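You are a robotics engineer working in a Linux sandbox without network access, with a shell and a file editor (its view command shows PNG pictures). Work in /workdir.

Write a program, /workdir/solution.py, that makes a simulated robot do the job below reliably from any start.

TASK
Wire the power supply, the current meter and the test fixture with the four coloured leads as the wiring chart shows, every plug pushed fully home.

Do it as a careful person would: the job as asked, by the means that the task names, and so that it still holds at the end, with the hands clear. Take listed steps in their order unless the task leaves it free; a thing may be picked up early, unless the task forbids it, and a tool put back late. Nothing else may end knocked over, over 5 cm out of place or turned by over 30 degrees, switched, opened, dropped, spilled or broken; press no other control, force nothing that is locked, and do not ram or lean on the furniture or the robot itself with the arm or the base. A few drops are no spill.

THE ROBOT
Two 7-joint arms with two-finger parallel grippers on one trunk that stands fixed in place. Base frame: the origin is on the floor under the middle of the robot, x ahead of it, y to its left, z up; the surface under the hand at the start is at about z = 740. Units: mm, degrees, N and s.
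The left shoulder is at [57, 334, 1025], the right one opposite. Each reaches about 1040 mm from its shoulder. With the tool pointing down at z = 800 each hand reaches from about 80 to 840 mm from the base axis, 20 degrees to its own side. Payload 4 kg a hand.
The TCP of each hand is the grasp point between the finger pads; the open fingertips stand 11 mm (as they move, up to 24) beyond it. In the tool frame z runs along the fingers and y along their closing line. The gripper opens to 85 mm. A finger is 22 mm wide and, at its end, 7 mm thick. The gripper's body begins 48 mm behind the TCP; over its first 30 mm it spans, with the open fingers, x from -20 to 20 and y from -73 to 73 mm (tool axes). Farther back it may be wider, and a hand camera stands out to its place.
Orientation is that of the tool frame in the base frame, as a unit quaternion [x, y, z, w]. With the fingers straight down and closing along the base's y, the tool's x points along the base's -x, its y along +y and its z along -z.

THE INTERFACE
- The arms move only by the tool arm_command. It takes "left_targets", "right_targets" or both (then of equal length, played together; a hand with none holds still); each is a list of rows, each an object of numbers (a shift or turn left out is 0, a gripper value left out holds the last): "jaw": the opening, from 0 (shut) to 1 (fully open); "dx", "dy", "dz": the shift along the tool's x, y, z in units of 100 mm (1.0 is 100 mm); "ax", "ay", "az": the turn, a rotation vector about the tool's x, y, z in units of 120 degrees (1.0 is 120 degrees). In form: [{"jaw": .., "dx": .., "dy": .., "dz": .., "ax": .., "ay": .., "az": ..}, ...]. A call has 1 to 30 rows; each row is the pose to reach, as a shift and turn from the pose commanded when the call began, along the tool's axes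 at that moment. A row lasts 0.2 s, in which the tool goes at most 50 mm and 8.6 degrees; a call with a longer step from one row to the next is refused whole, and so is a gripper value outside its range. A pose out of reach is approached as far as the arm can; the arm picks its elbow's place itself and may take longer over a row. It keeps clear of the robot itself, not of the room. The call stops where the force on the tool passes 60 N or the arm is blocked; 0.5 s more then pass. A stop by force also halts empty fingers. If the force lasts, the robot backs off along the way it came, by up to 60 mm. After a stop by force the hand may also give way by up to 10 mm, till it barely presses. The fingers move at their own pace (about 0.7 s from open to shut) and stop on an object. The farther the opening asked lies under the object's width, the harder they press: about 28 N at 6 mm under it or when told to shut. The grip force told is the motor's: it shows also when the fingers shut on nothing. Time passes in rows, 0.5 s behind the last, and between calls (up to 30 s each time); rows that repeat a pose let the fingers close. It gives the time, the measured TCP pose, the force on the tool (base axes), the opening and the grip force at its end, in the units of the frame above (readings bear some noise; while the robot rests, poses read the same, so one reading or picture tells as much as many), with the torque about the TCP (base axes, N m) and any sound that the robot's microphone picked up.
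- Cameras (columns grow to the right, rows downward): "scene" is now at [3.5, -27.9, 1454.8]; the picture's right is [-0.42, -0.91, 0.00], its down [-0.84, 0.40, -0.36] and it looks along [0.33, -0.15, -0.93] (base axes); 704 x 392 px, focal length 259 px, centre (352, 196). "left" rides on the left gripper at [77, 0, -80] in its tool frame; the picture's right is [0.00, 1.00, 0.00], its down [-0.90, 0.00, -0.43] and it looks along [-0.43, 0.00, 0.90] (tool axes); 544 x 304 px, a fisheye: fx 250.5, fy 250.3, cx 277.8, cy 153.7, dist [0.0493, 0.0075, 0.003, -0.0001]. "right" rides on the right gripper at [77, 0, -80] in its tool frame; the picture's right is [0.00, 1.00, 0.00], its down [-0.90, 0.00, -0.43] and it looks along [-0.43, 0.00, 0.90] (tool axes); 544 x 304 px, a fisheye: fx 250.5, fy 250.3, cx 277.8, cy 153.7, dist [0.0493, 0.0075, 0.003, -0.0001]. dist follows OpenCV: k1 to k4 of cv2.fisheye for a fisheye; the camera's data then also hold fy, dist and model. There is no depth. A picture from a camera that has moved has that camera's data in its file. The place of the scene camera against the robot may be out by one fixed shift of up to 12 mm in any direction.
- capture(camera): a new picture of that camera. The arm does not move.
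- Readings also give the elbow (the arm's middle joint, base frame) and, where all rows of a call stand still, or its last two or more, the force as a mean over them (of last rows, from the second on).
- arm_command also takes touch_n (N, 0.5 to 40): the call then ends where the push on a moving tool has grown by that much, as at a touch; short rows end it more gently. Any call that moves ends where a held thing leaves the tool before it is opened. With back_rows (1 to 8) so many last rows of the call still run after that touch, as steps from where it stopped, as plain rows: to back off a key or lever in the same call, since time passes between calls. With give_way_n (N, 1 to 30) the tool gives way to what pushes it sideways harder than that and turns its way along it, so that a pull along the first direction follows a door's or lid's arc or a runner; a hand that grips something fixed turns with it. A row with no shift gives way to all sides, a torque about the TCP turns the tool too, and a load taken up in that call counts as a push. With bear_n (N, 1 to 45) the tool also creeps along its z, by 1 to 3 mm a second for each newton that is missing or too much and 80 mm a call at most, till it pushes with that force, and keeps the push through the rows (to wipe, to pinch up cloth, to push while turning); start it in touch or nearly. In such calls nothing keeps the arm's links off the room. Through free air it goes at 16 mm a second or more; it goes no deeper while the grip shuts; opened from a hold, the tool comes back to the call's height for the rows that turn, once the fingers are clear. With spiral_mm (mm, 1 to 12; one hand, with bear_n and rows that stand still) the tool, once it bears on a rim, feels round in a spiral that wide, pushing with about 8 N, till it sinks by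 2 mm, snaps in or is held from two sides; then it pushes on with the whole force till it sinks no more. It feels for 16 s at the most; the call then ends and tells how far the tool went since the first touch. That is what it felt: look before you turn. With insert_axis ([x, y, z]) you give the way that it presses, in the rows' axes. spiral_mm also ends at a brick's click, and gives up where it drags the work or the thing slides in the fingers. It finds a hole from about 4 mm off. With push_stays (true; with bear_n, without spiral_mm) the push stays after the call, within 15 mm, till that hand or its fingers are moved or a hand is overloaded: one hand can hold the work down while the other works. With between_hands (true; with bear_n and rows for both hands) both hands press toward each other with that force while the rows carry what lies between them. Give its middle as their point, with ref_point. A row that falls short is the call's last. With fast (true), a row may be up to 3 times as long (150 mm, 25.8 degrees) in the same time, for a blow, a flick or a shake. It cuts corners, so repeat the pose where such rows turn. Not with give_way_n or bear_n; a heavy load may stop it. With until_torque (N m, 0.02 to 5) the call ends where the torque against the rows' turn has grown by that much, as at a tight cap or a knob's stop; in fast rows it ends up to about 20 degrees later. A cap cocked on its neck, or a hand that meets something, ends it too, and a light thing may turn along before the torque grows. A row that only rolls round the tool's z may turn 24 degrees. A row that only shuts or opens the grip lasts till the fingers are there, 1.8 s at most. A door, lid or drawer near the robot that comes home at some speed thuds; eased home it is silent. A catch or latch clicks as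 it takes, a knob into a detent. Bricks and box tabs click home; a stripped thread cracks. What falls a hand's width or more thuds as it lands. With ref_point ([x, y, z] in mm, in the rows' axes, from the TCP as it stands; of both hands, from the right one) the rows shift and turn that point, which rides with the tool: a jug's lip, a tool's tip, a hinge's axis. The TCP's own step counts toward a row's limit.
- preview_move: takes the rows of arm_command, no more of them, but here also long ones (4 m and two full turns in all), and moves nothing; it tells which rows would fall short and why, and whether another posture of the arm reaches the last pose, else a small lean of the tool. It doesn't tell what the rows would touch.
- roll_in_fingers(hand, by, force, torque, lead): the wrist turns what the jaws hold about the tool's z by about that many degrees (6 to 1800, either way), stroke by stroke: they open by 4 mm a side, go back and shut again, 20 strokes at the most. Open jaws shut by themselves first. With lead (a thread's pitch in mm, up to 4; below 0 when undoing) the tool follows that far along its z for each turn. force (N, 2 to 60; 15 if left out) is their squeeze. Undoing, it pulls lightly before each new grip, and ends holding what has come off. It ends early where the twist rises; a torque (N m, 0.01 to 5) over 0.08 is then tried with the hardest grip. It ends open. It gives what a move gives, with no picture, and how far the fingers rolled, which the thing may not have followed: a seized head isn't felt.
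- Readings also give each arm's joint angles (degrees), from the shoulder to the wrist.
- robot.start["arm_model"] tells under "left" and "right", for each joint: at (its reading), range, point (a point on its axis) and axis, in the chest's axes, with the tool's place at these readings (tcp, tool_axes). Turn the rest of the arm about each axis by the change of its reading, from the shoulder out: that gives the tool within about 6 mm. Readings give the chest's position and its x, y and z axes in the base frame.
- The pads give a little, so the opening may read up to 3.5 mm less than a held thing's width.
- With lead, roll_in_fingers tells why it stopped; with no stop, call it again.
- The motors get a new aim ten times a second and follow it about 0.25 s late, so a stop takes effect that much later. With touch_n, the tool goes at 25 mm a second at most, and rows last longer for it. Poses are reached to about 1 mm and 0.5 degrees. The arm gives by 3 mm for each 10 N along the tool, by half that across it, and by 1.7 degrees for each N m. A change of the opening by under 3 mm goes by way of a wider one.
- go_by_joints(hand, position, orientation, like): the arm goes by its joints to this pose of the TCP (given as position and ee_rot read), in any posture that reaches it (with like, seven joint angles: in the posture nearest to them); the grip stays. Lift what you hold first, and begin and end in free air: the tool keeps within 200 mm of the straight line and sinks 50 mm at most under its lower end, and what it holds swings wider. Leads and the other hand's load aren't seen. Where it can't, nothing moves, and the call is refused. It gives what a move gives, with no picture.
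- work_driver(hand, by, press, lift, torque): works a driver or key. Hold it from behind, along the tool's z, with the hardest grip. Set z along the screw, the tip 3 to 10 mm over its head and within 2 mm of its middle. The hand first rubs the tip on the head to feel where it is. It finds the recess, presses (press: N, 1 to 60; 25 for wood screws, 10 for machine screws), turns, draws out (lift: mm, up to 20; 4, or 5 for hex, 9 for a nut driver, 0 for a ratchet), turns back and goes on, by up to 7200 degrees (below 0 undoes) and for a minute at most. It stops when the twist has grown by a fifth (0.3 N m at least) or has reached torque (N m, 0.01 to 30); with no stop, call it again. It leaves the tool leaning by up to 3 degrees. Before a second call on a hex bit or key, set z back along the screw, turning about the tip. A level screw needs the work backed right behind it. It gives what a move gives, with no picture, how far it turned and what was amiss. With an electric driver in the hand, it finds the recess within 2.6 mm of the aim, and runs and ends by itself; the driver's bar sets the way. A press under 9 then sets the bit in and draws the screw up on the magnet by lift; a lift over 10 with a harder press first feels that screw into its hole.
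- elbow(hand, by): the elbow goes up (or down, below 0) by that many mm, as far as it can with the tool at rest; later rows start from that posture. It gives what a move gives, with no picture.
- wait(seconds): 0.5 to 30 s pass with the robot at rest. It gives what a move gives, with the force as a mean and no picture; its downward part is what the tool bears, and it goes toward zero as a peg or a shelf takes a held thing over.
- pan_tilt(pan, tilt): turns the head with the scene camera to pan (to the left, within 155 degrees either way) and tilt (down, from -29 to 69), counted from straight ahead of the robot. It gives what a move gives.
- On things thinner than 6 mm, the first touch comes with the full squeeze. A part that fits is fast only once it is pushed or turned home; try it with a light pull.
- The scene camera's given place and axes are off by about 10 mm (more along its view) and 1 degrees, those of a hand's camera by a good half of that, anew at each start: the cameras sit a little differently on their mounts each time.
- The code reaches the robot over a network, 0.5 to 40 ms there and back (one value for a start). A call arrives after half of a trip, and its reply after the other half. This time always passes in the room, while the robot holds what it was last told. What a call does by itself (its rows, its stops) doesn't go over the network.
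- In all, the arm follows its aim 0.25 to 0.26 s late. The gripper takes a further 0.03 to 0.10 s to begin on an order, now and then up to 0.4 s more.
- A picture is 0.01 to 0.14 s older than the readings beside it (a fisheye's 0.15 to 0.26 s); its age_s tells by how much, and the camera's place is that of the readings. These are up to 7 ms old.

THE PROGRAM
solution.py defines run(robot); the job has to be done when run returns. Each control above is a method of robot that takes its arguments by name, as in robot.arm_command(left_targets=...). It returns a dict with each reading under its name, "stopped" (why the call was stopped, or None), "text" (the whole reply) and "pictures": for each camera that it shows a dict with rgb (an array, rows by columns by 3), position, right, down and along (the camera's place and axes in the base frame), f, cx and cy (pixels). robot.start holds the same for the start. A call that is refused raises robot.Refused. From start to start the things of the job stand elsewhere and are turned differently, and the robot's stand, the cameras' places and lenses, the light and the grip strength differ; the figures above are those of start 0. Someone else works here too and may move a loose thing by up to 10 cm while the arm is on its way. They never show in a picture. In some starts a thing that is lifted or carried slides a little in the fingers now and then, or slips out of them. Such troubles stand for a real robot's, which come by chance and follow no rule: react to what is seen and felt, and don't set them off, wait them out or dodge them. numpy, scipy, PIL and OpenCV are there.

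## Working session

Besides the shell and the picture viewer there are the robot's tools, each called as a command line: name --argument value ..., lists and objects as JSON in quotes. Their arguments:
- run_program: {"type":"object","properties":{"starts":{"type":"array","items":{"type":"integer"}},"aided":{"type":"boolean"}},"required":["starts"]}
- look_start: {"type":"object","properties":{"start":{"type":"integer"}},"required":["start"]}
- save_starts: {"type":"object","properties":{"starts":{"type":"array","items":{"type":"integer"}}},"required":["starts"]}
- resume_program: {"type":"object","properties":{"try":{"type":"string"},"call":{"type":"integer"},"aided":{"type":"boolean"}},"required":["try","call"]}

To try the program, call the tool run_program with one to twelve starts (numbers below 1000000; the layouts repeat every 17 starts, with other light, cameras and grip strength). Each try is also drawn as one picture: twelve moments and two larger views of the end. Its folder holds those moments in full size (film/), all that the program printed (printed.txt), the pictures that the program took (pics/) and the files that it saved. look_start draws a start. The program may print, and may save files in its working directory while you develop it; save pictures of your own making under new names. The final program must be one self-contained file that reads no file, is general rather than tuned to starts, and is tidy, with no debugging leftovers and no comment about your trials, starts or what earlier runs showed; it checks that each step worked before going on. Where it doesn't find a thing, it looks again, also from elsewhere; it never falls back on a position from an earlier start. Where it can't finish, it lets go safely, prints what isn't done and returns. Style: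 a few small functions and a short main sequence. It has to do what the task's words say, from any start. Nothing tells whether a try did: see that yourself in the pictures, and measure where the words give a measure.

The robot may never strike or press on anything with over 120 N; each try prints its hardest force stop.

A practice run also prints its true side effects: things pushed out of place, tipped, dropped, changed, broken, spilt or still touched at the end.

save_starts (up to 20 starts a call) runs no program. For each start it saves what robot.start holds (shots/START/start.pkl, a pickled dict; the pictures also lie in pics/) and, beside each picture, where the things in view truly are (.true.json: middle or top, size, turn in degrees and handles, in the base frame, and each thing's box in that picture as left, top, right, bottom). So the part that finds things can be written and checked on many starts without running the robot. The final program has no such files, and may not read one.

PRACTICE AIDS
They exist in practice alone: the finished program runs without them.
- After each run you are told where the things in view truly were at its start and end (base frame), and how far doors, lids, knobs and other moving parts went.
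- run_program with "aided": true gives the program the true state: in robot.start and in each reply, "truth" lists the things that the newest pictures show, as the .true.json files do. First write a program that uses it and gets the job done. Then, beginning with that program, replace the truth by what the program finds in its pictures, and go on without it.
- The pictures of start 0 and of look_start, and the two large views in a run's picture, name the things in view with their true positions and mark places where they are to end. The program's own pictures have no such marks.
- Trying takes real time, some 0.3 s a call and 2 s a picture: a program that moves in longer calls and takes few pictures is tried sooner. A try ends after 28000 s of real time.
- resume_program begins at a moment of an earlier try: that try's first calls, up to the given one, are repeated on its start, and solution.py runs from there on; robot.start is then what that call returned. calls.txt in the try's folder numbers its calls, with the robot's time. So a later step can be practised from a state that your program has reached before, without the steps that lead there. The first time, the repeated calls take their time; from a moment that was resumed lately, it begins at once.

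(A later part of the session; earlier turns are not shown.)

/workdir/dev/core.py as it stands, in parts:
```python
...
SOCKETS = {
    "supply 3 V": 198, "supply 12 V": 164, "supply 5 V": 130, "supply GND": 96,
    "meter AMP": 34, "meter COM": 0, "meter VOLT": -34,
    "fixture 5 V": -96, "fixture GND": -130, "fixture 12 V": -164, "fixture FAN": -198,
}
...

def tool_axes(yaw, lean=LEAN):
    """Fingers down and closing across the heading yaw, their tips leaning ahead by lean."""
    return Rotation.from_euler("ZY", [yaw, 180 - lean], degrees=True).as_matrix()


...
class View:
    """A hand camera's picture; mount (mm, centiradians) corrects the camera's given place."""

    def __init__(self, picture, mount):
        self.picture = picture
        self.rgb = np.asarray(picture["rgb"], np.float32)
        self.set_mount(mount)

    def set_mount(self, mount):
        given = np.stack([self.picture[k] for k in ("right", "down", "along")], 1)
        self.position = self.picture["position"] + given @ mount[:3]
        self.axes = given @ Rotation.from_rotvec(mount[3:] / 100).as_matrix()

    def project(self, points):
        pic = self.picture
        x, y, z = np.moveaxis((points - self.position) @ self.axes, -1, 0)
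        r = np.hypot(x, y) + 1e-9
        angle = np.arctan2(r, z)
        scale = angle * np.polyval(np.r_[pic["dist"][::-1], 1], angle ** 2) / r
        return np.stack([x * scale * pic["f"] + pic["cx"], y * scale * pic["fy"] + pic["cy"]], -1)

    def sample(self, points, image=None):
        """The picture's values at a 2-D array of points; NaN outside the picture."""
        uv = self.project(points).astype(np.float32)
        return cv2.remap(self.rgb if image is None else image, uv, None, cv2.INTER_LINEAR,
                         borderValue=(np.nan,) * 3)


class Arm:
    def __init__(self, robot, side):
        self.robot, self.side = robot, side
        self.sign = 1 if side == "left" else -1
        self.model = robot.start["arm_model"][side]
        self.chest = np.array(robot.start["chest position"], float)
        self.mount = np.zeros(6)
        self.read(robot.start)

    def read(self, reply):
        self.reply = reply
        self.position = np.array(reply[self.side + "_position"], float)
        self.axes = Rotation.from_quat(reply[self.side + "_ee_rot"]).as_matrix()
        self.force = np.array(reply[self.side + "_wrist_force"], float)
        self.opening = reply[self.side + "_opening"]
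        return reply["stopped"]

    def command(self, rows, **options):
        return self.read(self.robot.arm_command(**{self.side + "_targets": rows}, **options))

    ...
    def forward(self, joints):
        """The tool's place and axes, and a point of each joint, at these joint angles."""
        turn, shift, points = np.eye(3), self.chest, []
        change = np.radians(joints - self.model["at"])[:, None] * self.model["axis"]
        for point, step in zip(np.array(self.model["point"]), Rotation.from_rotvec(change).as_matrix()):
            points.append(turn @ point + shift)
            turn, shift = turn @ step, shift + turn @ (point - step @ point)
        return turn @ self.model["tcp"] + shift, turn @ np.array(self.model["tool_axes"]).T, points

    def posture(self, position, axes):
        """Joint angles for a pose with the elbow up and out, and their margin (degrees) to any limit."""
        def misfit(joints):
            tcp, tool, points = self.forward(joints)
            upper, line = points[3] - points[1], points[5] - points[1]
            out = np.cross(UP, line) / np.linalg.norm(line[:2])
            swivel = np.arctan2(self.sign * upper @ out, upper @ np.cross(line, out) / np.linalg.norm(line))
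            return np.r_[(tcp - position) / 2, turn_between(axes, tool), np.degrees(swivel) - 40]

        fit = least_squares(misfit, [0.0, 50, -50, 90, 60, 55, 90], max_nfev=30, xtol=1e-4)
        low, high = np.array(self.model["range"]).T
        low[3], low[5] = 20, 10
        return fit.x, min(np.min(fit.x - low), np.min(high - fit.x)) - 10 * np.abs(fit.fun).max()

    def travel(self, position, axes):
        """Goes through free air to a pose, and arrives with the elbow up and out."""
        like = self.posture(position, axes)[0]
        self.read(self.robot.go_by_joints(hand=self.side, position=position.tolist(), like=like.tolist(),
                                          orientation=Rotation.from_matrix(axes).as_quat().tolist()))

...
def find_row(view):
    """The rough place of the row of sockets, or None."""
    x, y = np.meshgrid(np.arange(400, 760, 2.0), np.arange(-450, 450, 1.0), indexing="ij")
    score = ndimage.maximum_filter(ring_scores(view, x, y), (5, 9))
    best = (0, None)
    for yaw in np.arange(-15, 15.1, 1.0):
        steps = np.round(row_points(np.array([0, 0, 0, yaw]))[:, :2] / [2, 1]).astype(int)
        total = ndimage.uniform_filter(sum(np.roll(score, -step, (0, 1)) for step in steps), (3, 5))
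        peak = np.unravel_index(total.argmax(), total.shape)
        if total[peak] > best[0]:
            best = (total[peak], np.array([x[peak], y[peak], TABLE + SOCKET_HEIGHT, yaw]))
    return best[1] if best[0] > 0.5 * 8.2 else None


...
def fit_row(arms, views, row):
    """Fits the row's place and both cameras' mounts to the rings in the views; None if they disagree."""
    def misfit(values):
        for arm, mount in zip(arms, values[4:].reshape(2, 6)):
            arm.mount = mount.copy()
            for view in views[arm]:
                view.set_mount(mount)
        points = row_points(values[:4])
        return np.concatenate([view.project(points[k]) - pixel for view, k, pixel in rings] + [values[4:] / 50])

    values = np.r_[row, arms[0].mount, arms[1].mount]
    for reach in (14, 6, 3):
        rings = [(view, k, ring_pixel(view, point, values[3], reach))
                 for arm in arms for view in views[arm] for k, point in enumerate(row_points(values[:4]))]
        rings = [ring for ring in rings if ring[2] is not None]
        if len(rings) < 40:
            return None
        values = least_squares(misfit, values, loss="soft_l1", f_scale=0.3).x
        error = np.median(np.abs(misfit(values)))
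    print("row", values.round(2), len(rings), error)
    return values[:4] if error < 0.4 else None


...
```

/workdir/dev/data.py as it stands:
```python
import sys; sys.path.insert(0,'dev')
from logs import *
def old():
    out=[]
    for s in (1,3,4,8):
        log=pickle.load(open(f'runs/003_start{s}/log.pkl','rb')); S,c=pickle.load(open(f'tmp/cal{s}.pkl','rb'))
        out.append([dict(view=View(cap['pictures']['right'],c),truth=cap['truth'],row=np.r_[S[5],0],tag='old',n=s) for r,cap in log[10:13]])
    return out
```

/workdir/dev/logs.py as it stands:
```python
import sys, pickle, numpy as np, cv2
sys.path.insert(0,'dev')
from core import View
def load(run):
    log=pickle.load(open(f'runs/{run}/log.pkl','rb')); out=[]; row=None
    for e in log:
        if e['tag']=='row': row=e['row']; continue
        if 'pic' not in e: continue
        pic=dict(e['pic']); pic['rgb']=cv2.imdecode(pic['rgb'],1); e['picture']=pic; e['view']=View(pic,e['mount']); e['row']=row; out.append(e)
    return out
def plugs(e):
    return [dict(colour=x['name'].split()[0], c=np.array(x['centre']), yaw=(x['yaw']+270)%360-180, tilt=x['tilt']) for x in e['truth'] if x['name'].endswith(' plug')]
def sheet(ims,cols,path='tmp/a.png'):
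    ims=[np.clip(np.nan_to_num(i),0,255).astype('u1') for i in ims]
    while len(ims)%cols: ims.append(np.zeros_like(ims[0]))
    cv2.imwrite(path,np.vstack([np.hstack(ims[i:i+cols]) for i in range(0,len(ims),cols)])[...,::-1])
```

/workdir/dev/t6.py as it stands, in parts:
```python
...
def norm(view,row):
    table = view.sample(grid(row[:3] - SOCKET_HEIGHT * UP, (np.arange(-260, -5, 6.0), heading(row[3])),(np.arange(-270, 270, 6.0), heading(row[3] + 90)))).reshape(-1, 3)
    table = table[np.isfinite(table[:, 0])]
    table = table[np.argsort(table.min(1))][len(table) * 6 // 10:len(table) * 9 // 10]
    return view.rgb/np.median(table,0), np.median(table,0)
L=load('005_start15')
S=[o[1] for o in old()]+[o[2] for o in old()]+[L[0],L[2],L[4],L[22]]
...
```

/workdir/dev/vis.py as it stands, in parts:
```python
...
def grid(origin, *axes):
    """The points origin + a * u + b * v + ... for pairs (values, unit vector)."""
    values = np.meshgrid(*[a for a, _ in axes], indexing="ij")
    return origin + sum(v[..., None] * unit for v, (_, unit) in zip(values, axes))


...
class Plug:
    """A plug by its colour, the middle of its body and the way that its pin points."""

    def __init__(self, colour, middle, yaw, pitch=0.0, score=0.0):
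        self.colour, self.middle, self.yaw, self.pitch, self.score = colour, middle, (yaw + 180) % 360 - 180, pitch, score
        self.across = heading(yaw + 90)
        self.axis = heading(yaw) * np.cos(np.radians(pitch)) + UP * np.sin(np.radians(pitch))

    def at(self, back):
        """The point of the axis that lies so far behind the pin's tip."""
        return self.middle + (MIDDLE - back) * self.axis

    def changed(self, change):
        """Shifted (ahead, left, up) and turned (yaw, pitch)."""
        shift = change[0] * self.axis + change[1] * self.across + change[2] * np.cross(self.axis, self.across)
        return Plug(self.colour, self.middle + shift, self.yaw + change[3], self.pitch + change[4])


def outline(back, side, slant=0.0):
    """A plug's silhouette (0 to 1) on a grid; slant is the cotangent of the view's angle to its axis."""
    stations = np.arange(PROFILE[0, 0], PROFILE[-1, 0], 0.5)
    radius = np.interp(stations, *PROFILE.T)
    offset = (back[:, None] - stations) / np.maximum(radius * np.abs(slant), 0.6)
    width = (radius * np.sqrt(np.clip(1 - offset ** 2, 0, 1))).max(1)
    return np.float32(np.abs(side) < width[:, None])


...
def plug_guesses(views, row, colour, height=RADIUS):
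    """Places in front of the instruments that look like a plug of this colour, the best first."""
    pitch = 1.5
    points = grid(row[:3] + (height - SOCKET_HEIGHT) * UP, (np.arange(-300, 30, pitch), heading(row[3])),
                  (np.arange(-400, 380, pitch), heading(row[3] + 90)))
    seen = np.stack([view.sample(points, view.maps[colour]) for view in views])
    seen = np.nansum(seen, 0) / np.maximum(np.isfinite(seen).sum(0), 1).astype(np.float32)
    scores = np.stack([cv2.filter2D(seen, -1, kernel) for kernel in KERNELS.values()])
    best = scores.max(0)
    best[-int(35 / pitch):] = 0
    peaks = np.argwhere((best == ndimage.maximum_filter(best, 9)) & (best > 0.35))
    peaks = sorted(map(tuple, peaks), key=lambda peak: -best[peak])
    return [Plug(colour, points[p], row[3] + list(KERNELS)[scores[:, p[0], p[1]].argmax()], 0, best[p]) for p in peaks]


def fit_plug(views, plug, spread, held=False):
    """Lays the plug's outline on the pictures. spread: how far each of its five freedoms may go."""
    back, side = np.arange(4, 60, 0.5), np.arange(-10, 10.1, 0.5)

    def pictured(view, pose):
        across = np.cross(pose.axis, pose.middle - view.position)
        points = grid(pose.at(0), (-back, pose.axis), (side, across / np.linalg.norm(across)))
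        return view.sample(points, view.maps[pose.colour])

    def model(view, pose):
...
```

```bash
cd /workdir; awk 'NR>=117&&NR<=118 || NR>=254&&NR<=255 || NR>=375&&NR<=376 || NR>=70&&NR<=72' runs/005_start15/calls.txt
mkdir -p src; cat > src/a_base.py <<'E'
"""Wires the supply, the meter and the fixture with the four leads. Units: mm, degrees, N."""
import functools
import itertools

import cv2
import numpy as np
from scipy import ndimage
from scipy.optimize import least_squares
from scipy.spatial.transform import Rotation

# The sockets' places along the row of instruments (to the left of the meter's COM).
SOCKETS = {
    "supply 3 V": 198, "supply 12 V": 164, "supply 5 V": 130, "supply GND": 96,
    "meter AMP": 34, "meter COM": 0, "meter VOLT": -34,
    "fixture 5 V": -96, "fixture GND": -130, "fixture 12 V": -164, "fixture FAN": -198,
}
CHART = {
    "red": ("supply 12 V", "meter AMP"),
    "yellow": ("meter COM", "fixture 12 V"),
    "blue": ("supply 5 V", "fixture 5 V"),
    "black": ("supply GND", "fixture GND"),
}
TABLE, SOCKET_HEIGHT, PANEL_HEIGHT = 740.0, 35.0, 82.0
# A plug's outline: its radius against the distance back from the pin's tip.
PROFILE = np.array([(15, 5.2), (16.5, 6), (21, 6), (25, 5.4), (38, 5.4), (42, 6), (44.5, 6), (47, 3.3),
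                    (56, 2.6), (56.5, 1.9), (66, 1.9)])
PIN, MIDDLE, REAR, RADIUS, CABLE = 15.0, 31.0, 56.0, 6.0, 350.0
# Nearly shut, the fingers end FINGER beyond the TCP; their pads reach PAD ahead and back.
FINGER, PAD = 24.3, 11.0
UP = np.array([0.0, 0.0, 1.0])


def heading(yaw):
    yaw = np.radians(yaw)
    return np.stack([np.cos(yaw), np.sin(yaw), np.zeros_like(yaw)], -1)


def tool_axes(yaw, lean):
    """Fingers down and closing across the heading yaw, their tips leaning ahead by lean."""
    return Rotation.from_euler("ZY", [yaw, 180 - lean], degrees=True).as_matrix()


def turn_between(a, b):
    return Rotation.from_matrix(a.T @ b).as_rotvec(degrees=True)


def grid(origin, *axes):
    """The points origin + a * u + b * v + ... for pairs (values, unit vector)."""
    values = np.meshgrid(*[a for a, _ in axes], indexing="ij")
    return origin + sum(v[..., None] * unit for v, (_, unit) in zip(values, axes))


class Plug:
    """A plug by its colour, the middle of its body and the way that its pin points."""

    def __init__(self, colour, middle, yaw, pitch=0.0):
        self.colour, self.middle, self.yaw, self.pitch = colour, middle, (yaw + 180) % 360 - 180, pitch
        self.across = heading(yaw + 90)
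        self.axis = heading(yaw) * np.cos(np.radians(pitch)) + UP * np.sin(np.radians(pitch))
        self.score = 0.0

    def at(self, back):
        """The point of the axis that lies so far behind the pin's tip."""
        return self.middle + (MIDDLE - back) * self.axis

    def changed(self, change):
        """Shifted (ahead, left, up) and turned (yaw, pitch)."""
        shift = change[0] * self.axis + change[1] * self.across + change[2] * np.cross(self.axis, self.across)
        return Plug(self.colour, self.middle + shift, self.yaw + change[3], self.pitch + change[4])

    def distance(self, other):
        return np.linalg.norm(self.middle - other.middle)


class Row:
    """The row of sockets in the instruments' front panels."""

    def __init__(self, middle, yaw):
        self.middle, self.yaw, self.ahead, self.left = middle, yaw, heading(yaw), heading(yaw + 90)

    def at(self, out, left, up=0.0):
        return self.middle - out * self.ahead + left * self.left + up * UP

    def out(self, points):
        return (self.middle - points) @ self.ahead

    def sockets(self):
        return np.array([self.at(0, left) for left in SOCKETS.values()])

    def home(self, colour, socket):
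        """A plug that is pushed fully into this socket."""
        return Plug(colour, self.at(MIDDLE - PIN, SOCKETS[socket]), self.yaw)


class View:
    """A hand camera's picture; mount (mm, centiradians) corrects the camera's given place."""

    def __init__(self, picture, mount):
        self.picture = picture
        self.rgb = np.asarray(picture["rgb"], np.float32)
        self.set_mount(mount)

    def set_mount(self, mount):
        given = np.stack([self.picture[k] for k in ("right", "down", "along")], 1)
        self.position = self.picture["position"] + given @ mount[:3]
        self.axes = given @ Rotation.from_rotvec(mount[3:] / 100).as_matrix()

    def project(self, points):
        pic = self.picture
        x, y, z = np.moveaxis((points - self.position) @ self.axes, -1, 0)
        r = np.hypot(x, y) + 1e-9
        angle = np.arctan2(r, z)
        scale = angle * np.polyval(np.r_[pic["dist"][::-1], 1], angle ** 2) / r
        return np.stack([x * scale * pic["f"] + pic["cx"], y * scale * pic["fy"] + pic["cy"]], -1)

    def sample(self, points, image):
        """An image's values at a 2-D array of points; NaN outside the picture."""
        return cv2.remap(image, self.project(points).astype(np.float32), None, cv2.INTER_LINEAR,
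                         borderValue=(np.nan,) * 3)

    def find_colours(self, row, narrow=True):
        """Rates each pixel (0 to 1) for each lead's colour; with narrow, wide dark things don't count."""
        table = grid(row.at(0, 0, -SOCKET_HEIGHT), (np.arange(5, 260, 6.0), -row.ahead),
                     (np.arange(-270, 270, 6.0), row.left))
        table = self.sample(table, self.rgb).reshape(-1, 3)
        table = table[np.isfinite(table[:, 0])]
        table = table if len(table) > 50 else self.rgb.reshape(-1, 3)
        table = table[np.argsort(table.min(1))][len(table) * 6 // 10:len(table) * 9 // 10]
        r, g, b = np.moveaxis(self.rgb / np.median(table, 0), -1, 0)
        high, low = np.maximum(r, np.maximum(g, b)), np.minimum(r, np.minimum(g, b))
        light, shade = np.maximum(high, 0.5), np.minimum(2 * high - low, 1)
        if narrow:
            span = int(13 * self.picture["f"] / (self.position[2] - TABLE)) * 2 + 1
            disc = cv2.getStructuringElement(cv2.MORPH_ELLIPSE, (span, span))
            shade = shade / np.maximum(cv2.morphologyEx(shade, cv2.MORPH_CLOSE, disc), 0.05)
        maps = {"red": np.minimum(r - g, r - 2 * g + b) / light / 0.68,
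                "yellow": np.minimum(g - b, 2 * g - r - b) / light / 0.42,
                "blue": np.minimum(b - g, b - r) / light / 0.46,
                "black": (0.7 - shade) / 0.33}
        self.maps = {colour: np.clip(value, 0, 1) for colour, value in maps.items()}
        return self


class Arm:
    def __init__(self, robot, side):
        self.robot, self.side = robot, side
        self.sign = 1 if side == "left" else -1
        self.model = robot.start["arm_model"][side]
        self.chest = np.array(robot.start["chest position"], float)
        self.mount = np.zeros(6)
        self.heard = ""
        self.read(robot.start)

    def read(self, reply):
        self.position = np.array(reply[self.side + "_position"], float)
        self.axes = Rotation.from_quat(reply[self.side + "_ee_rot"]).as_matrix()
        self.force = np.array(reply[self.side + "_wrist_force"], float)
        self.opening = reply[self.side + "_opening"]
        self.heard += "".join(line for line in reply["text"].splitlines() if line.startswith("heard"))
        return reply["stopped"]

    def command(self, rows, **options):
        return self.read(self.robot.arm_command(**{self.side + "_targets": rows}, **options))

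    def move(self, position, axes=None, step=40.0, jaw=None, rest=0, **options):
        """Goes straight to a pose and rests there for some rows; returns why it was stopped, or None."""
        axes = self.axes if axes is None else axes
        shift, turn = self.axes.T @ (position - self.position), turn_between(self.axes, axes)
        count = int(max(np.linalg.norm(shift) / step, np.linalg.norm(turn) / 7)) + 1
        whole = np.r_[shift / 100, turn / 120]
        rows = [dict(zip(("dx", "dy", "dz", "ax", "ay", "az"), map(float, whole * min(k / count, 1))))
                for k in range(1, min(count + rest, 30) + 1)]
        if jaw is not None:
            rows[0]["jaw"] = jaw / 85
        stopped = self.command(rows, **options)
        return self.move(position, axes, step, None, rest, **options) if count > 30 and not stopped else stopped

    def is_at(self, position, axes, mm, degrees):
        return (np.linalg.norm(position - self.position) < mm
                and np.linalg.norm(turn_between(self.axes, axes)) < degrees)

    def settle_at(self, position, axes, mm):
        for _ in range(3):
            if self.is_at(position, axes, mm, 1.0) or self.move(position, axes, step=15):
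                break
        return self.is_at(position, axes, 2.5, 2.5)

    def grip(self, width):
        self.command([{"jaw": width / 85}])

    def look(self):
        return View(self.robot.capture(camera=self.side)["pictures"][self.side], self.mount)

    def forward(self, joints):
        """The tool's place and axes, and a point of each joint, at these joint angles."""
        turn, shift, points = np.eye(3), self.chest, []
        change = np.radians(joints - self.model["at"])[:, None] * self.model["axis"]
        for point, step in zip(np.array(self.model["point"]), Rotation.from_rotvec(change).as_matrix()):
            points.append(turn @ point + shift)
            turn, shift = turn @ step, shift + turn @ (point - step @ point)
        return turn @ self.model["tcp"] + shift, turn @ np.array(self.model["tool_axes"]).T, points

    def posture(self, position, axes):
        """Joint angles for a pose with the elbow up and out, and their margin (degrees) to any limit."""
        def misfit(joints):
            tcp, tool, points = self.forward(joints)
            upper, line = points[3] - points[1], points[5] - points[1]
            out = np.cross(UP, line) / np.linalg.norm(line[:2])
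            swivel = np.arctan2(self.sign * upper @ out, upper @ np.cross(line, out) / np.linalg.norm(line))
            return np.r_[(tcp - position) / 2, turn_between(axes, tool), np.degrees(swivel) - 40]

        fit = least_squares(misfit, [0.0, 50, -50, 90, 60, 55, 90], max_nfev=30, xtol=1e-4)
        low, high = np.array(self.model["range"]).T
        low[3], low[5] = 20, 10
        return fit.x, min(np.min(fit.x - low), np.min(high - fit.x)) - 10 * np.abs(fit.fun).max()

    def travel(self, position, axes):
        """Goes through free air to a pose, and arrives with the elbow up and out."""
        like = self.posture(position, axes)[0]
        try:
            self.read(self.robot.go_by_joints(hand=self.side, position=position.tolist(), like=like.tolist(),
                                              orientation=Rotation.from_matrix(axes).as_quat().tolist()))
        except self.robot.Refused as refusal:
            note("REFUSED", refusal)  # DEV
            self.move(position, axes)

    def park(self):
        position, axes = np.array([420.0, self.sign * 480, 1020]), tool_axes(0, 0)
        if not self.is_at(position, axes, 20, 10):
            self.travel(position, axes)


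def ring_scores(view, points):
    """How much each point looks like the middle of a light ring round a dark hole."""
    grey = np.log(view.rgb.mean(2) + 10)

    def circle(radius, count):
        return np.stack([view.sample(points + radius * np.array([0, np.cos(a), np.sin(a)]), grey)
                         for a in np.arange(count) * 2 * np.pi / count])

    hole, ring, panel = circle(0, 1)[0], circle(5, 8), circle(10.5, 8)
    score = np.minimum(ring.min(0) - np.sort(panel, 0)[-2], 3 * (ring.mean(0) - hole))
    return np.clip(np.nan_to_num(score), 0, 0.5)


def find_row(view):
    """The rough place of the row of sockets, or None."""
    points = grid((TABLE + SOCKET_HEIGHT) * UP, (np.arange(400, 760, 2.0), heading(0)),
                  (np.arange(-450, 450, 1.0), heading(90)))
    score = ndimage.maximum_filter(ring_scores(view, points), (5, 9))
    best, row = 4.1, None
    for yaw in np.arange(-15, 15.1, 1.0):
        steps = np.round(Row(np.zeros(3), yaw).sockets()[:, :2] / [2, 1]).astype(int)
        total = ndimage.uniform_filter(sum(np.roll(score, -step, (0, 1)) for step in steps), (3, 5))
        peak = np.unravel_index(total.argmax(), total.shape)
        if total[peak] > best:
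            best, row = total[peak], Row(points[peak], yaw)
    return row


def ring_pixel(view, middle, left, reach):
    """The pixel of the ring that lies within reach of middle, or None."""
    def steps(half):
        return np.arange(-4 * half, 4 * half + 1) / 4

    radius = np.hypot(*np.meshgrid(steps(11), steps(11)))
    ring = cv2.GaussianBlur(np.float32((radius > 2.8) & (radius < 7.4)), (0, 0), 3)
    seen = view.sample(grid(middle, (steps(11 + reach), UP), (steps(11 + reach), left)), view.rgb).mean(2)
    match = cv2.matchTemplate(np.nan_to_num(seen), ring, cv2.TM_CCOEFF_NORMED)
    if match.max() < 0.88:
        return None
    i, j = np.array(ndimage.center_of_mass(np.maximum(match - match.max() + 0.05, 0))) / 4 - reach
    return view.project(middle + i * UP + j * left)


def fit_row(arms, views, row):
    """Fits the row's place and both cameras' mounts to the rings in the views; None if they disagree."""
    def misfit(values):
        for arm, mount in zip(arms, values[4:].reshape(2, 6)):
            arm.mount = mount.copy()
            for view in views[arm]:
                view.set_mount(mount)
        points = Row(values[:3], values[3]).sockets()
        return np.concatenate([view.project(points[k]) - pixel for view, k, pixel in rings] + [values[4:] / 50])

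    values = np.r_[row.middle, row.yaw, arms[0].mount, arms[1].mount]
    for reach in (14, 6, 3):
        rings = [(view, k, ring_pixel(view, point, row.left, reach))
                 for arm in arms for view in views[arm] for k, point in enumerate(row.sockets())]
        rings = [ring for ring in rings if ring[2] is not None]
        if len(rings) < 40:
            return None
        values = least_squares(misfit, values, loss="soft_l1", f_scale=0.3).x
        row, error = Row(values[:3], values[3]), np.median(np.abs(misfit(values)))
    note("row", values.round(2).tolist(), len(rings), round(error, 2))  # DEV
    return row if error < 0.4 else None


def measure_row(arms, row):
    """Looks at the sockets from several sides with each hand, for their exact place."""
    poses = ((110, 60, 100, 0, 30), (70, -20, 55, 20, 32), (65, 130, 55, -25, 28), (15, 60, 125, 15, 8),
             (120, 20, 150, -10, -5))
    views = {arm: [] for arm in arms}
    for arm, other in (arms[::-1], arms):
        other.park()
        for out, aside, up, yaw, lean in poses:
            position, axes = row.at(out, arm.sign * aside, up), tool_axes(row.yaw + arm.sign * yaw, lean)
            if not views[arm]:
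                arm.travel(position + 30 * UP, axes)
            arm.move(position, axes, jaw=85, rest=3)
            views[arm].append(arm.look())
    return fit_row(arms, views, row)


def locate_sockets(arms):
    """The row of sockets, or None. Leaves the left hand over the table and the right one parked."""
    for x, y in ((400, 0), (460, -100), (340, 100), (460, 100), (340, -100)):
        arms[0].park()
        position, axes = np.array([x, y, 930.0]), tool_axes(0, 30)
        arms[1].travel(position, axes)
        arms[1].move(position, axes, jaw=85)
        row = find_row(arms[1].look())
        row = row and measure_row(arms, row)
        if row:
            return row
    return None

E
cat > src/b_vis.py <<'E'

def seen_in(views, colour, points):
    """How much of a colour the views show at a 2-D array of points, as their mean."""
    seen = np.stack([view.sample(points, view.maps[colour]) for view in views])
    return np.float32(np.nansum(seen, 0) / np.maximum(np.isfinite(seen).sum(0), 1))


@functools.lru_cache(None)
def plug_filter(yaw):
    """A filter (2 mm a cell) that answers to a plug's body at this heading, with its cable behind."""
    cells = grid(0, (np.arange(-36, 37, 2.0), heading(0)), (np.arange(-36, 37, 2.0), heading(90)))
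    ahead, side = cells @ heading(yaw), np.abs(cells @ heading(yaw + 90))
    body = np.abs(ahead) < 14.5
    parts = ((0.45, body & (side < 2.5)), (0.45, body & (side > 2.5) & (side < 5.5)),
             (-0.7, body & (side > 9) & (side < 14)), (-0.2, (ahead > 19) & (ahead < 32) & (side < 6)),
             (0.1, (ahead < -17) & (ahead > -32) & (side < 2.1)),
             (-0.2, (ahead < -20) & (ahead > -30) & (side > 5) & (side < 10)))
    return np.float32(sum(weight * part / part.sum() for weight, part in parts))


def plug_guesses(views, row, colour, height):
    """Places in front of the instruments that look like a plug of this colour, the best first."""
    points = grid(row.at(0, 0, height - SOCKET_HEIGHT), (np.arange(-330, 30, 2.0), row.ahead),
                  (np.arange(-380, 380, 2.0), row.left))
    seen, yaws = seen_in(views, colour, points), range(-180, 180, 10)
    scores = np.stack([cv2.filter2D(seen, -1, plug_filter(yaw)) for yaw in yaws])
    best = scores.max(0) * (row.out(points) > 4)
    peaks = np.argwhere((best == ndimage.maximum_filter(best, 9)) & (best > 0.33))
    return [Plug(colour, points[i, j], row.yaw + yaws[scores[:, i, j].argmax()])
            for i, j in sorted(peaks, key=lambda peak: -best[tuple(peak)])]


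def outline(view, plug, back, side):
    """The silhouette that a view would show of a plug, on a grid along and across it."""
    stations = np.arange(PROFILE[0, 0], PROFILE[-1, 0], 0.5)
    radius = np.interp(stations, *PROFILE.T)
    sight = plug.at(stations[:, None]) - view.position
    slant = np.abs(sight @ plug.axis) / np.linalg.norm(np.cross(sight, plug.axis), axis=1)
    offset = (back[:, None] - stations) / np.maximum(radius * slant, 0.6)
    width = (radius * np.sqrt(np.clip(1 - offset ** 2, 0, 1))).max(1)
    return np.float32(np.abs(side) < width[:, None])


def fit_plug(views, plug, spread, held=False):
    """Lays the plug's outline on the pictures. spread: how far each of its five freedoms may go."""
    back, side = np.arange(4, 60, 0.5), np.arange(-10, 10.1, 0.5)

    def pictured(view, pose):
        across = np.cross(pose.axis, pose.middle - view.position)
        points = grid(pose.at(0), (-back, pose.axis), (side, across / np.linalg.norm(across)))
        return view.sample(points, view.maps[pose.colour])

    def expected(view, pose):
        shape = outline(view, pose, back, side)
        blur = 2 * np.linalg.norm(pose.middle - view.position) / view.picture["f"]
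        pin = (shape == 0) & (np.abs(side) < 3) & (back[:, None] < 20)
        pads = held & (np.abs(side) > 4.5) & (back[:, None] < 49)
        unsure = (pin | pads) & (pose.colour == "black")
        return cv2.GaussianBlur(shape, (0, 0), 0.8 * blur), ~unsure / blur

    def seen(change):
        return np.array([pictured(view, plug.changed(change)) for view in views])

    change, prior = np.zeros(5), 1.0 / np.array(spread) ** 2
    for _ in range(12):
        shapes, weights = map(np.array, zip(*[expected(view, plug.changed(change)) for view in views]))
        now = seen(change)
        slopes = np.stack([(seen(change + step) - now) / step.sum() for step in np.diag([0.4, 0.4, 0.4, 1, 1])], -1)
        weights = weights / np.sqrt(1 + ((now - shapes) / 0.4) ** 2)
        a = np.nan_to_num(slopes * weights[..., None]).reshape(-1, 5)
        b = np.nan_to_num((now - shapes) * weights).ravel()
        step = np.linalg.solve(a.T @ a + np.diag(prior), -a.T @ b - prior * change)
        change += np.clip(step, -3, 3)
        if np.abs(step).max() < 0.1:
            break
    fitted, good = plug.changed(change), np.nan_to_num(weights) > 0
    if good.sum() > 1500 and now[good].std() > 0.1:
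        fitted.score = np.corrcoef(now[good], shapes[good])[0, 1]
    return fitted


def trace_cable(views, plug):
    """The arc that the cable follows behind a lying plug: points 3 mm apart, headings, and how clear it is."""
    kinks, bends = np.meshgrid(np.arange(-24, 25, 4.0), np.arange(-1.5, 1.51, 0.06))
    yaws = plug.yaw + kinks.reshape(-1, 1) + bends.reshape(-1, 1) * np.arange(0, 78, 3)
    points = plug.at(REAR) - np.cumsum(3 * heading(yaws), 1)
    points[..., 2] = TABLE + 3 + (plug.at(REAR)[2] - TABLE - 3) * np.linspace(1, 0, yaws.shape[1])
    middle, *sides = [seen_in(views, plug.colour, points + d * heading(yaws + 90)) for d in (0, -7, 7)]
    ridge = (middle - np.maximum(*sides)).mean(1)
    return points[ridge.argmax()], yaws[ridge.argmax()], ridge.max()


def find_seated(views, row):
    """For each socket of the chart that holds a plug of the right colour, that plug."""
    seated = {}
    for colour, sockets in CHART.items():
        for socket in sockets:
            home = row.home(colour, socket)
            plug = fit_plug(views, home, (6, 0.3, 0.2, 0.3, 0.1))
            note("  seat", socket, round(plug.score, 2), (plug.middle - home.middle).round(1), quiet=plug.score < 0.5)  # DEV
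            if plug.score > 0.7 and plug.distance(home) < PIN - 2:
                seated[socket] = plug
    return seated


def find_loose(views, row, seated):
    """The plugs that are in no socket of theirs."""
    loose = []
    for colour, sockets in CHART.items():
        known = [seated[socket] for socket in sockets if socket in seated]
        count, found = 2 - len(known), []
        for height in (RADIUS, 16, 26, 36):
            if sum(plug.score > 0.8 for plug in found) >= count:
                break
            for guess in plug_guesses(views, row, colour, height)[:count + 2]:
                if all(guess.distance(other) > 10 for other in known + found):
                    plug = fit_plug(views, guess, (10, 10, 3, 20, 5))
                    cable = trace_cable(views, plug)[2]
                    note("  cand", colour, height, round(plug.score, 2), round(cable, 2), (plug.middle - row.middle).round(), round(plug.yaw), round(plug.pitch), quiet=True)  # DEV
                    plug.score -= max(0.0, 0.3 - cable)
                    if plug.score > 0.62 and all(plug.distance(other) > 10 for other in known + found):
                        found.append(plug)
        loose += sorted(found, key=lambda plug: -plug.score)[:count]
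    return loose


def clutter(views, colour, spot, yaw, own=0.0):
    """How much (0 to about 1) of a colour is in the way of fingers that come down on a spot.

    What lies within own of the spot's line is the thing to be gripped and doesn't count."""
    along, across, up = np.arange(-12, 12.1, 2), np.arange(-16.5, 16.6, 1.5), np.arange(2, 41, 2.0)
    points = grid(spot * [1, 1, 0] + TABLE * UP, (along, heading(yaw)), (across, heading(yaw + 90)),
                  (up, UP - 0.18 * heading(yaw)))
    seen = np.stack([view.sample(points.reshape(len(along), -1, 3), view.maps[colour]) for view in views])
    solid = np.nan_to_num(np.fmin.reduce(seen)).reshape(points.shape[:3])
    if own:
        solid[:, (np.abs(across[:, None]) < own) & (np.abs(up + TABLE - spot[2]) < 3 * own)] = 0
    return np.clip((solid.max(2) - 0.25) / 0.25, 0, 1).sum() / 20

E
cat > dev/t7.py <<'E'
import sys,time,pickle,numpy as np,cv2
sys.path.insert(0,'dev')
from data import old,load,plugs
N=[]
def note(*a,quiet=False): N.append(a)
exec(open('src/a_base.py').read()+open('src/b_vis.py').read())
np.set_printoptions(precision=1,suppress=True,linewidth=200)
L=load('005_start15')
sv=[e for e in L if e['tag']=='survey']
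sets=[o[1:] for o in old()]+[sv[i:i+2] for i in range(0,len(sv),2)]
for es in sets:
    N.clear(); row=Row(es[0]['row'][:3],es[0]['row'][3]); t=time.time(); views=[]
    for e in es:
        v=View(e['view'].picture,np.zeros(6)); v.position=e['view'].position; v.axes=e['view'].axes; views.append(v.find_colours(row))
    T=plugs(es[0])+plugs(es[1]); seated=find_seated(views,row); loose=find_loose(views,row,seated); out=[]
    for f in loose:
        q=min([p for p in T if p['colour']==f.colour],key=lambda p:np.linalg.norm(p['c']-f.at(23.5))); d=f.at(23.5)-q['c']
        cl={c[:3]:round(float(clutter(views,c,f.at(32.5),f.yaw,9*(c==f.colour))),1) for c in CHART}
        out.append(f"{f.colour[:3]} {f.score:.2f} {np.abs(d).max():.0f} "+str({k:v for k,v in cl.items() if v} or ''))
    print(es[0]['n'],'%.1fs'%(time.time()-t),len(seated),len(loose),' | '.join(out))
    print('    seat',[(a[1][:3],a[2],a[3][0]) for a in N if a[0]=='  seat' and a[2]>.4].__repr__().replace('np.float64',''))
    print('    rej',[(a[1][:3],a[2],a[3],a[4]) for a in N if a[0]=='  cand' and (a[3]<.85 or a[4]<.35) and a[3]>.55].__repr__().replace('np.float64','').replace('np.float32',''))
E
python3 dev/t7.py
```

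```text
70 102.9 s capture
71 105.9 s arm_command
72 109.6 s arm_command
117 154.8 s arm_command
118 159.2 s arm_command
254 311.5 s arm_command
255 316.6 s arm_command
375 456.3 s arm_command
376 459.3 s arm_command
1 8.3s 0 8 red 0.98 1  | red 0.98 1 {'bla': 0.8} | yel 0.98 1  | yel 0.98 2 {'bla': 0.1} | blu 0.98 1  | blu 0.98 1  | bla 0.93 3  | bla 0.77 306 {'yel': 3.3, 'bla': 1.7}
    seat []
    rej [('red', 6.0, (0.63), (0.41)), ('red', 6.0, (0.62), (0.79)), ('blu', 6.0, (0.67), (0.59)), ('blu', 6.0, (0.67), (0.8)), ('bla', 6.0, (0.9), (0.0)), ('bla', 6.0, (0.73), (0.06)), ('bla', 16, (0.93), (0.14)), ('bla', 16, (0.72), (0.03)), ('bla', 16, (0.76), (0.0)), ('bla', 16, (0.72), (0.12)), ('bla', 26, (0.9), (0.06)), ('bla', 26, (0.59), (-0.02)), ('bla', 26, (0.67), (0.41)), ('bla', 26, (0.73), (0.0)), ('bla', 36, (0.86), (-0.01)), ('bla', 36, (0.89), (0.06)), ('bla', 36, (0.61), (0.0))]
3 7.8s 0 8 red 0.98 1  | red 0.98 1  | yel 0.98 1  | yel 0.79 3 {'yel': 1.1, 'bla': 3.1} | blu 0.98 1 {'blu': 0.5} | blu 0.91 3 {'blu': 3.0, 'bla': 0.2} | bla 0.93 3  | bla 0.91 3 
    seat []
    rej [('red', 6.0, (0.73), (0.84)), ('red', 6.0, (0.7), (0.86)), ('yel', 6.0, (0.79), (0.44)), ('yel', 6.0, (0.58), (0.5)), ('yel', 6.0, (0.61), (0.23)), ('yel', 16, (0.7), (0.07)), ('yel', 16, (0.78), (0.43)), ('yel', 26, (0.8), (0.03)), ('yel', 26, (0.57), (0.2)), ('yel', 26, (0.58), (0.3)), ('yel', 26, (0.57), (0.14)), ('yel', 36, (0.79), (0.03)), ('yel', 36, (0.57), (0.21)), ('yel', 36, (0.61), (0.3)), ('yel', 36, (0.57), (0.14)), ('blu', 6.0, (0.58), (0.64)), ('blu', 6.0, (0.57), (0.41)), ('bla', 6.0, (0.94), (0.14)), ('bla', 6.0, (0.72), (0.31))]
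4 4.5s 0 8 red 0.99 2  | red 0.98 1  | yel 0.98 2 {'yel': 0.3, 'bla': 0.5} | yel 0.98 2 {'yel': 2.2, 'bla': 0.6} | blu 0.99 3 {'blu': 3.0} | blu 0.98 2 {'red': 0.6, 'blu': 0.1, 'bla': 1.1} | bla 0.91 4  | bla 0.89 3 
    seat []
    rej [('red', 6.0, (0.6), (0.84)), ('red', 6.0, (0.59), (0.39)), ('yel', 6.0, (0.66), (0.12)), ('yel', 6.0, (0.64), (0.57)), ('blu', 6.0, (0.6), (0.29)), ('bla', 6.0, (0.85), (0.0)), ('bla', 6.0, (0.8), (0.17))]
8 4.6s 0 8 red 0.98 1 {'bla': 0.2} | red 0.98 1 {'bla': 0.6} | yel 0.99 1  | yel 0.98 1  | blu 0.98 1 {'blu': 0.8} | blu 0.98 1  | bla 0.92 3 {'bla': 2.8} | bla 0.90 2 
    seat []
    rej [('red', 6.0, (0.59), (0.36)), ('red', 6.0, (0.7), (0.9)), ('yel', 6.0, (0.58), (0.31)), ('yel', 6.0, (0.57), (0.29)), ('blu', 6.0, (0.58), (0.6)), ('blu', 6.0, (0.63), (0.91)), ('bla', 6.0, (0.9), (0.0)), ('bla', 6.0, (0.69), (0.27))]
41 4.0s 0 8 red 0.98 1  | red 0.98 1  | yel 0.98 2  | yel 0.97 2 {'yel': 1.2} | blu 0.98 1  | blu 0.98 1 {'blu': 0.9} | bla 0.94 2  | bla 0.82 234 {'bla': 3.4}
    seat []
    rej [('red', 6.0, (0.58), (0.31)), ('red', 6.0, (0.62), (0.72)), ('yel', 6.0, (0.86), (0.0)), ('blu', 6.0, (0.63), (0.66)), ('bla', 6.0, (0.82), (0.21)), ('bla', 6.0, (0.91), (0.21)), ('bla', 6.0, (0.69), (0.13))]
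83 4.7s 1 7 red 0.98 1  | red 0.98 1  | yel 0.98 2  | yel 0.97 3 {'yel': 1.2} | blu 0.98 2 {'blu': 1.0} | bla 0.94 2  | bla 0.80 232 {'bla': 3.1}
    seat [('sup', (0.96), (0.9))]
    rej [('red', 6.0, (0.59), (0.45)), ('red', 6.0, (0.62), (0.71)), ('yel', 6.0, (0.91), (0.32)), ('blu', 6.0, (0.64), (0.34)), ('bla', 6.0, (0.88), (0.22)), ('bla', 6.0, (0.68), (0.12)), ('bla', 6.0, (0.71), (-0.0))]
129 4.3s 2 6 red 0.98 1  | yel 0.98 2  | yel 0.97 3 {'yel': 1.3} | blu 0.99 2 {'blu': 0.9} | bla 0.95 2  | bla 0.80 240 {'bla': 3.3}
    seat [('met', (0.97), (1.3)), ('sup', (0.95), (1.0))]
    rej [('red', 6.0, (0.63), (0.36)), ('red', 6.0, (0.62), (0.56)), ('yel', 6.0, (0.86), (0.0)), ('blu', 6.0, (0.63), (0.36)), ('bla', 6.0, (0.9), (0.21)), ('bla', 6.0, (0.82), (0.21)), ('bla', 6.0, (0.69), (0.15))]
172 7.9s 2 6 red 0.98 1  | yel 0.97 3 {'yel': 1.2} | yel 0.94 3 {'bla': 1.4} | blu 0.98 2 {'blu': 1.0} | bla 0.95 2  | bla 0.80 218 {'bla': 3.3}
    seat [('met', (0.97), (1.3)), ('sup', (0.96), (0.9)), ('fix', (0.56), (0.3))]
    rej [('red', 6.0, (0.63), (0.35)), ('yel', 6.0, (0.9), (0.32)), ('blu', 6.0, (0.64), (0.37)), ('bla', 6.0, (0.9), (0.2)), ('bla', 6.0, (0.8), (0.13)), ('bla', 6.0, (0.67), (0.12)), ('bla', 16, (0.9), (0.17)), ('bla', 16, (0.73), (0.04)), ('bla', 16, (0.69), (0.16)), ('bla', 16, (0.79), (0.08)), ('bla', 26, (0.75), (0.08)), ('bla', 26, (0.9), (0.09)), ('bla', 26, (0.69), (0.14)), ('bla', 26, (0.78), (0.06)), ('bla', 36, (0.79), (0.1)), ('bla', 36, (0.72), (0.12)), ('bla', 36, (0.89), (0.06)), ('bla', 36, (0.78), (0.04))]
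219 7.4s 3 5 red 0.98 3  | yel 0.97 1 {'yel': 2.1, 'bla': 0.2} | blu 0.98 3 {'blu': 0.9} | bla 0.94 3 {'bla': 0.8} | bla 0.79 254 {'bla': 3.0}
    seat [('met', (0.94), (-0.2)), ('fix', (0.96), (-0.3)), ('sup', (0.94), (-0.4)), ('fix', (0.43), (0.0))]
    rej [('blu', 6.0, (0.65), (0.34)), ('bla', 6.0, (0.92), (0.18)), ('bla', 6.0, (0.71), (0.19)), ('bla', 6.0, (0.94), (0.06)), ('bla', 16, (0.76), (0.17)), ('bla', 16, (0.91), (0.14)), ('bla', 16, (0.94), (0.04)), ('bla', 26, (0.73), (0.13)), ('bla', 26, (0.9), (0.07)), ('bla', 26, (0.93), (0.0)), ('bla', 26, (0.64), (0.11)), ('bla', 36, (0.91), (0.04)), ('bla', 36, (0.67), (0.1)), ('bla', 36, (0.93), (0.0)), ('bla', 36, (0.63), (0.08))]
266 7.7s 3 5 red 0.96 3 {'bla': 1.0} | yel 0.97 2 {'yel': 2.0} | blu 0.98 3 {'blu': 0.9} | bla 0.78 305 {'bla': 3.1} | bla 0.73 299 {'bla': 3.3}
    seat [('met', (0.95), (-0.2)), ('fix', (0.95), (-0.3)), ('sup', (0.95), (-0.5)), ('sup', (0.53), (-0.1)), ('fix', (0.47), (0.0))]
    rej [('red', 6.0, (0.64), (0.33)), ('yel', 6.0, (0.65), (0.29)), ('blu', 6.0, (0.64), (0.36)), ('bla', 6.0, (0.9), (0.18)), ('bla', 6.0, (0.72), (0.24)), ('bla', 6.0, (0.93), (0.05)), ('bla', 6.0, (0.71), (0.01)), ('bla', 16, (0.9), (0.13)), ('bla', 16, (0.93), (0.0)), ('bla', 16, (0.7), (0.01)), ('bla', 26, (0.72), (0.13)), ('bla', 26, (0.89), (0.09)), ('bla', 26, (0.65), (0.13)), ('bla', 26, (0.92), (0.0)), ('bla', 36, (0.89), (0.05)), ('bla', 36, (0.68), (0.11)), ('bla', 36, (0.64), (0.07)), ('bla', 36, (0.92), (0.0))]
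309 7.7s 3 5 red 0.91 4  | yel 0.97 2 {'yel': 2.1, 'bla': 0.1} | blu 0.99 2 {'blu': 1.0} | bla 0.80 305 {'bla': 3.1} | bla 0.76 299 {'bla': 3.2}
    seat [('met', (0.93), (-0.6)), ('fix', (0.96), (-0.4)), ('sup', (0.94), (-0.4)), ('sup', (0.49), (-0.1)), ('fix', (0.49), (0.1))]
    rej [('red', 6.0, (0.64), (0.26)), ('yel', 6.0, (0.67), (0.31)), ('blu', 6.0, (0.75), (0.35)), ('bla', 6.0, (0.93), (0.18)), ('bla', 6.0, (0.69), (0.23)), ('bla', 6.0, (0.92), (0.06)), ('bla', 6.0, (0.71), (0.0)), ('bla', 16, (0.92), (0.14)), ('bla', 16, (0.92), (0.04)), ('bla', 26, (0.92), (0.07)), ('bla', 26, (0.7), (0.12)), ('bla', 26, (0.67), (0.13)), ('bla', 26, (0.91), (0.02)), ('bla', 36, (0.91), (0.05)), ('bla', 36, (0.69), (0.1)), ('bla', 36, (0.63), (0.07)), ('bla', 36, (0.91), (0.0))]
347 7.6s 4 4 yel 0.97 1 {'yel': 2.2} | blu 0.99 3 {'blu': 0.9} | bla 0.77 304 {'bla': 3.0} | bla 0.70 298 {'bla': 3.3}
    seat [('sup', (0.96), (-1.7)), ('met', (0.95), (-0.2)), ('fix', (0.96), (-0.3)), ('sup', (0.95), (-0.5)), ('sup', (0.52), (-0.4)), ('fix', (0.5), (0.0))]
    rej [('yel', 6.0, (0.65), (0.29)), ('blu', 6.0, (0.72), (0.37)), ('bla', 6.0, (0.92), (0.15)), ('bla', 6.0, (0.71), (0.17)), ('bla', 6.0, (0.93), (0.05)), ('bla', 6.0, (0.72), (0.01)), ('bla', 16, (0.74), (0.13)), ('bla', 16, (0.92), (0.08)), ('bla', 16, (0.92), (0.04)), ('bla', 16, (0.72), (0.01)), ('bla', 26, (0.92), (0.05)), ('bla', 26, (0.7), (0.1)), ('bla', 26, (0.65), (0.14)), ('bla', 26, (0.92), (0.03)), ('bla', 36, (0.92), (0.03)), ('bla', 36, (0.67), (0.1)), ('bla', 36, (0.6), (0.09)), ('bla', 36, (0.92), (0.0))]
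387 7.3s 4 4 yel 0.81 21  | blu 0.98 3 {'blu': 1.0} | bla 0.78 305 {'bla': 2.9} | bla 0.71 299 {'bla': 3.1}
    seat [('sup', (0.96), (-1.9)), ('met', (0.96), (-0.2)), ('met', (0.61), (-5.5)), ('fix', (0.95), (-0.4)), ('sup', (0.95), (-0.6)), ('sup', (0.53), (-0.7)), ('fix', (0.51), (0.0))]
    rej [('yel', 16, (0.8), (0.04)), ('yel', 26, (0.75), (0.05)), ('yel', 26, (0.95), (0.29)), ('yel', 36, (0.64), (0.13)), ('yel', 36, (0.81), (0.29)), ('blu', 6.0, (0.73), (0.36)), ('bla', 6.0, (0.91), (0.17)), ('bla', 6.0, (0.72), (0.2)), ('bla', 6.0, (0.92), (0.04)), ('bla', 6.0, (0.72), (0.0)), ('bla', 16, (0.75), (0.21)), ('bla', 16, (0.91), (0.11)), ('bla', 16, (0.7), (0.12)), ('bla', 16, (0.91), (0.03)), ('bla', 26, (0.73), (0.13)), ('bla', 26, (0.9), (0.07)), ('bla', 26, (0.72), (0.11)), ('bla', 26, (0.9), (0.0)), ('bla', 36, (0.74), (0.09)), ('bla', 36, (0.9), (0.04)), ('bla', 36, (0.67), (0.08)), ('bla', 36, (0.89), (0.0))]
430 3.8s 6 2 bla 0.82 303 {'bla': 3.2} | bla 0.78 297 {'bla': 3.5}
    seat [('sup', (0.96), (-0.3)), ('met', (0.97), (1.1)), ('met', (0.94), (-2.3)), ('fix', (0.95), (1.2)), ('sup', (0.96), (0.8)), ('fix', (0.97), (0.8)), ('sup', (0.57), (0.1)), ('fix', (0.45), (-0.0))]
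    rej [('bla', 6.0, (0.9), (0.21)), ('bla', 6.0, (0.92), (0.11)), ('bla', 6.0, (0.69), (0.15)), ('bla', 6.0, (0.71), (-0.01)), ('bla', 16, (0.9), (0.18)), ('bla', 16, (0.73), (0.09)), ('bla', 16, (0.72), (0.17)), ('bla', 16, (0.92), (0.08)), ('bla', 26, (0.76), (0.08)), ('bla', 26, (0.9), (0.11)), ('bla', 26, (0.73), (0.15)), ('bla', 26, (0.92), (0.05)), ('bla', 36, (0.81), (0.1)), ('bla', 36, (0.74), (0.11)), ('bla', 36, (0.9), (0.07)), ('bla', 36, (0.92), (0.03))]
```

```bash
cd /workdir; cat > dev/lib.py <<'E'
import sys,time,pickle,numpy as np,cv2
sys.path.insert(0,'dev')
from data import old,load,plugs,sheet
N=[]
def note(*a,quiet=False): N.append(a)
import os
exec(''.join(open(f'src/{f}').read() for f in sorted(os.listdir('src')) if f[0] in 'abcd' and f.endswith('.py')))
np.set_printoptions(precision=1,suppress=True,linewidth=200,legacy='1.25')
def mk(e,row,**k):
    v=View(e['view'].picture,np.zeros(6)); v.position=e['view'].position; v.axes=e['view'].axes; return v.find_colours(row,**k)
def oldsets():
    L=load('005_start15'); sv=[e for e in L if e['tag']=='survey']
    return [o[1:] for o in old()]+[sv[i:i+2] for i in range(0,len(sv),2)]
def ortho(row,h=4,s=1.4):
    return grid(row.at(0,0,h-35),(np.arange(30,-300,-s),row.ahead),(np.arange(380,-380,-s),row.left))
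E
cat > dev/t8.py <<'E'
exec(open('dev/lib.py').read())
S=oldsets(); ims=[]
for es in (S[0],S[4],S[9]):
    row=Row(es[0]['row'][:3],es[0]['row'][3]); P=ortho(row)
    vs=[mk(e,row) for e in es]; va=[mk(e,row,narrow=False) for e in es]
    g=lambda x: np.repeat(np.nan_to_num(x)[...,None]*255,3,2)
    ims+=[g(seen_in(vs,'black',P)),g(seen_in(va,'black',P))]
ims+=[vs[0].sample(P,vs[0].rgb),vs[1].sample(P,vs[1].rgb)]
sheet(ims,2)
E
python3 dev/t8.py
```

```text
(no output)
```

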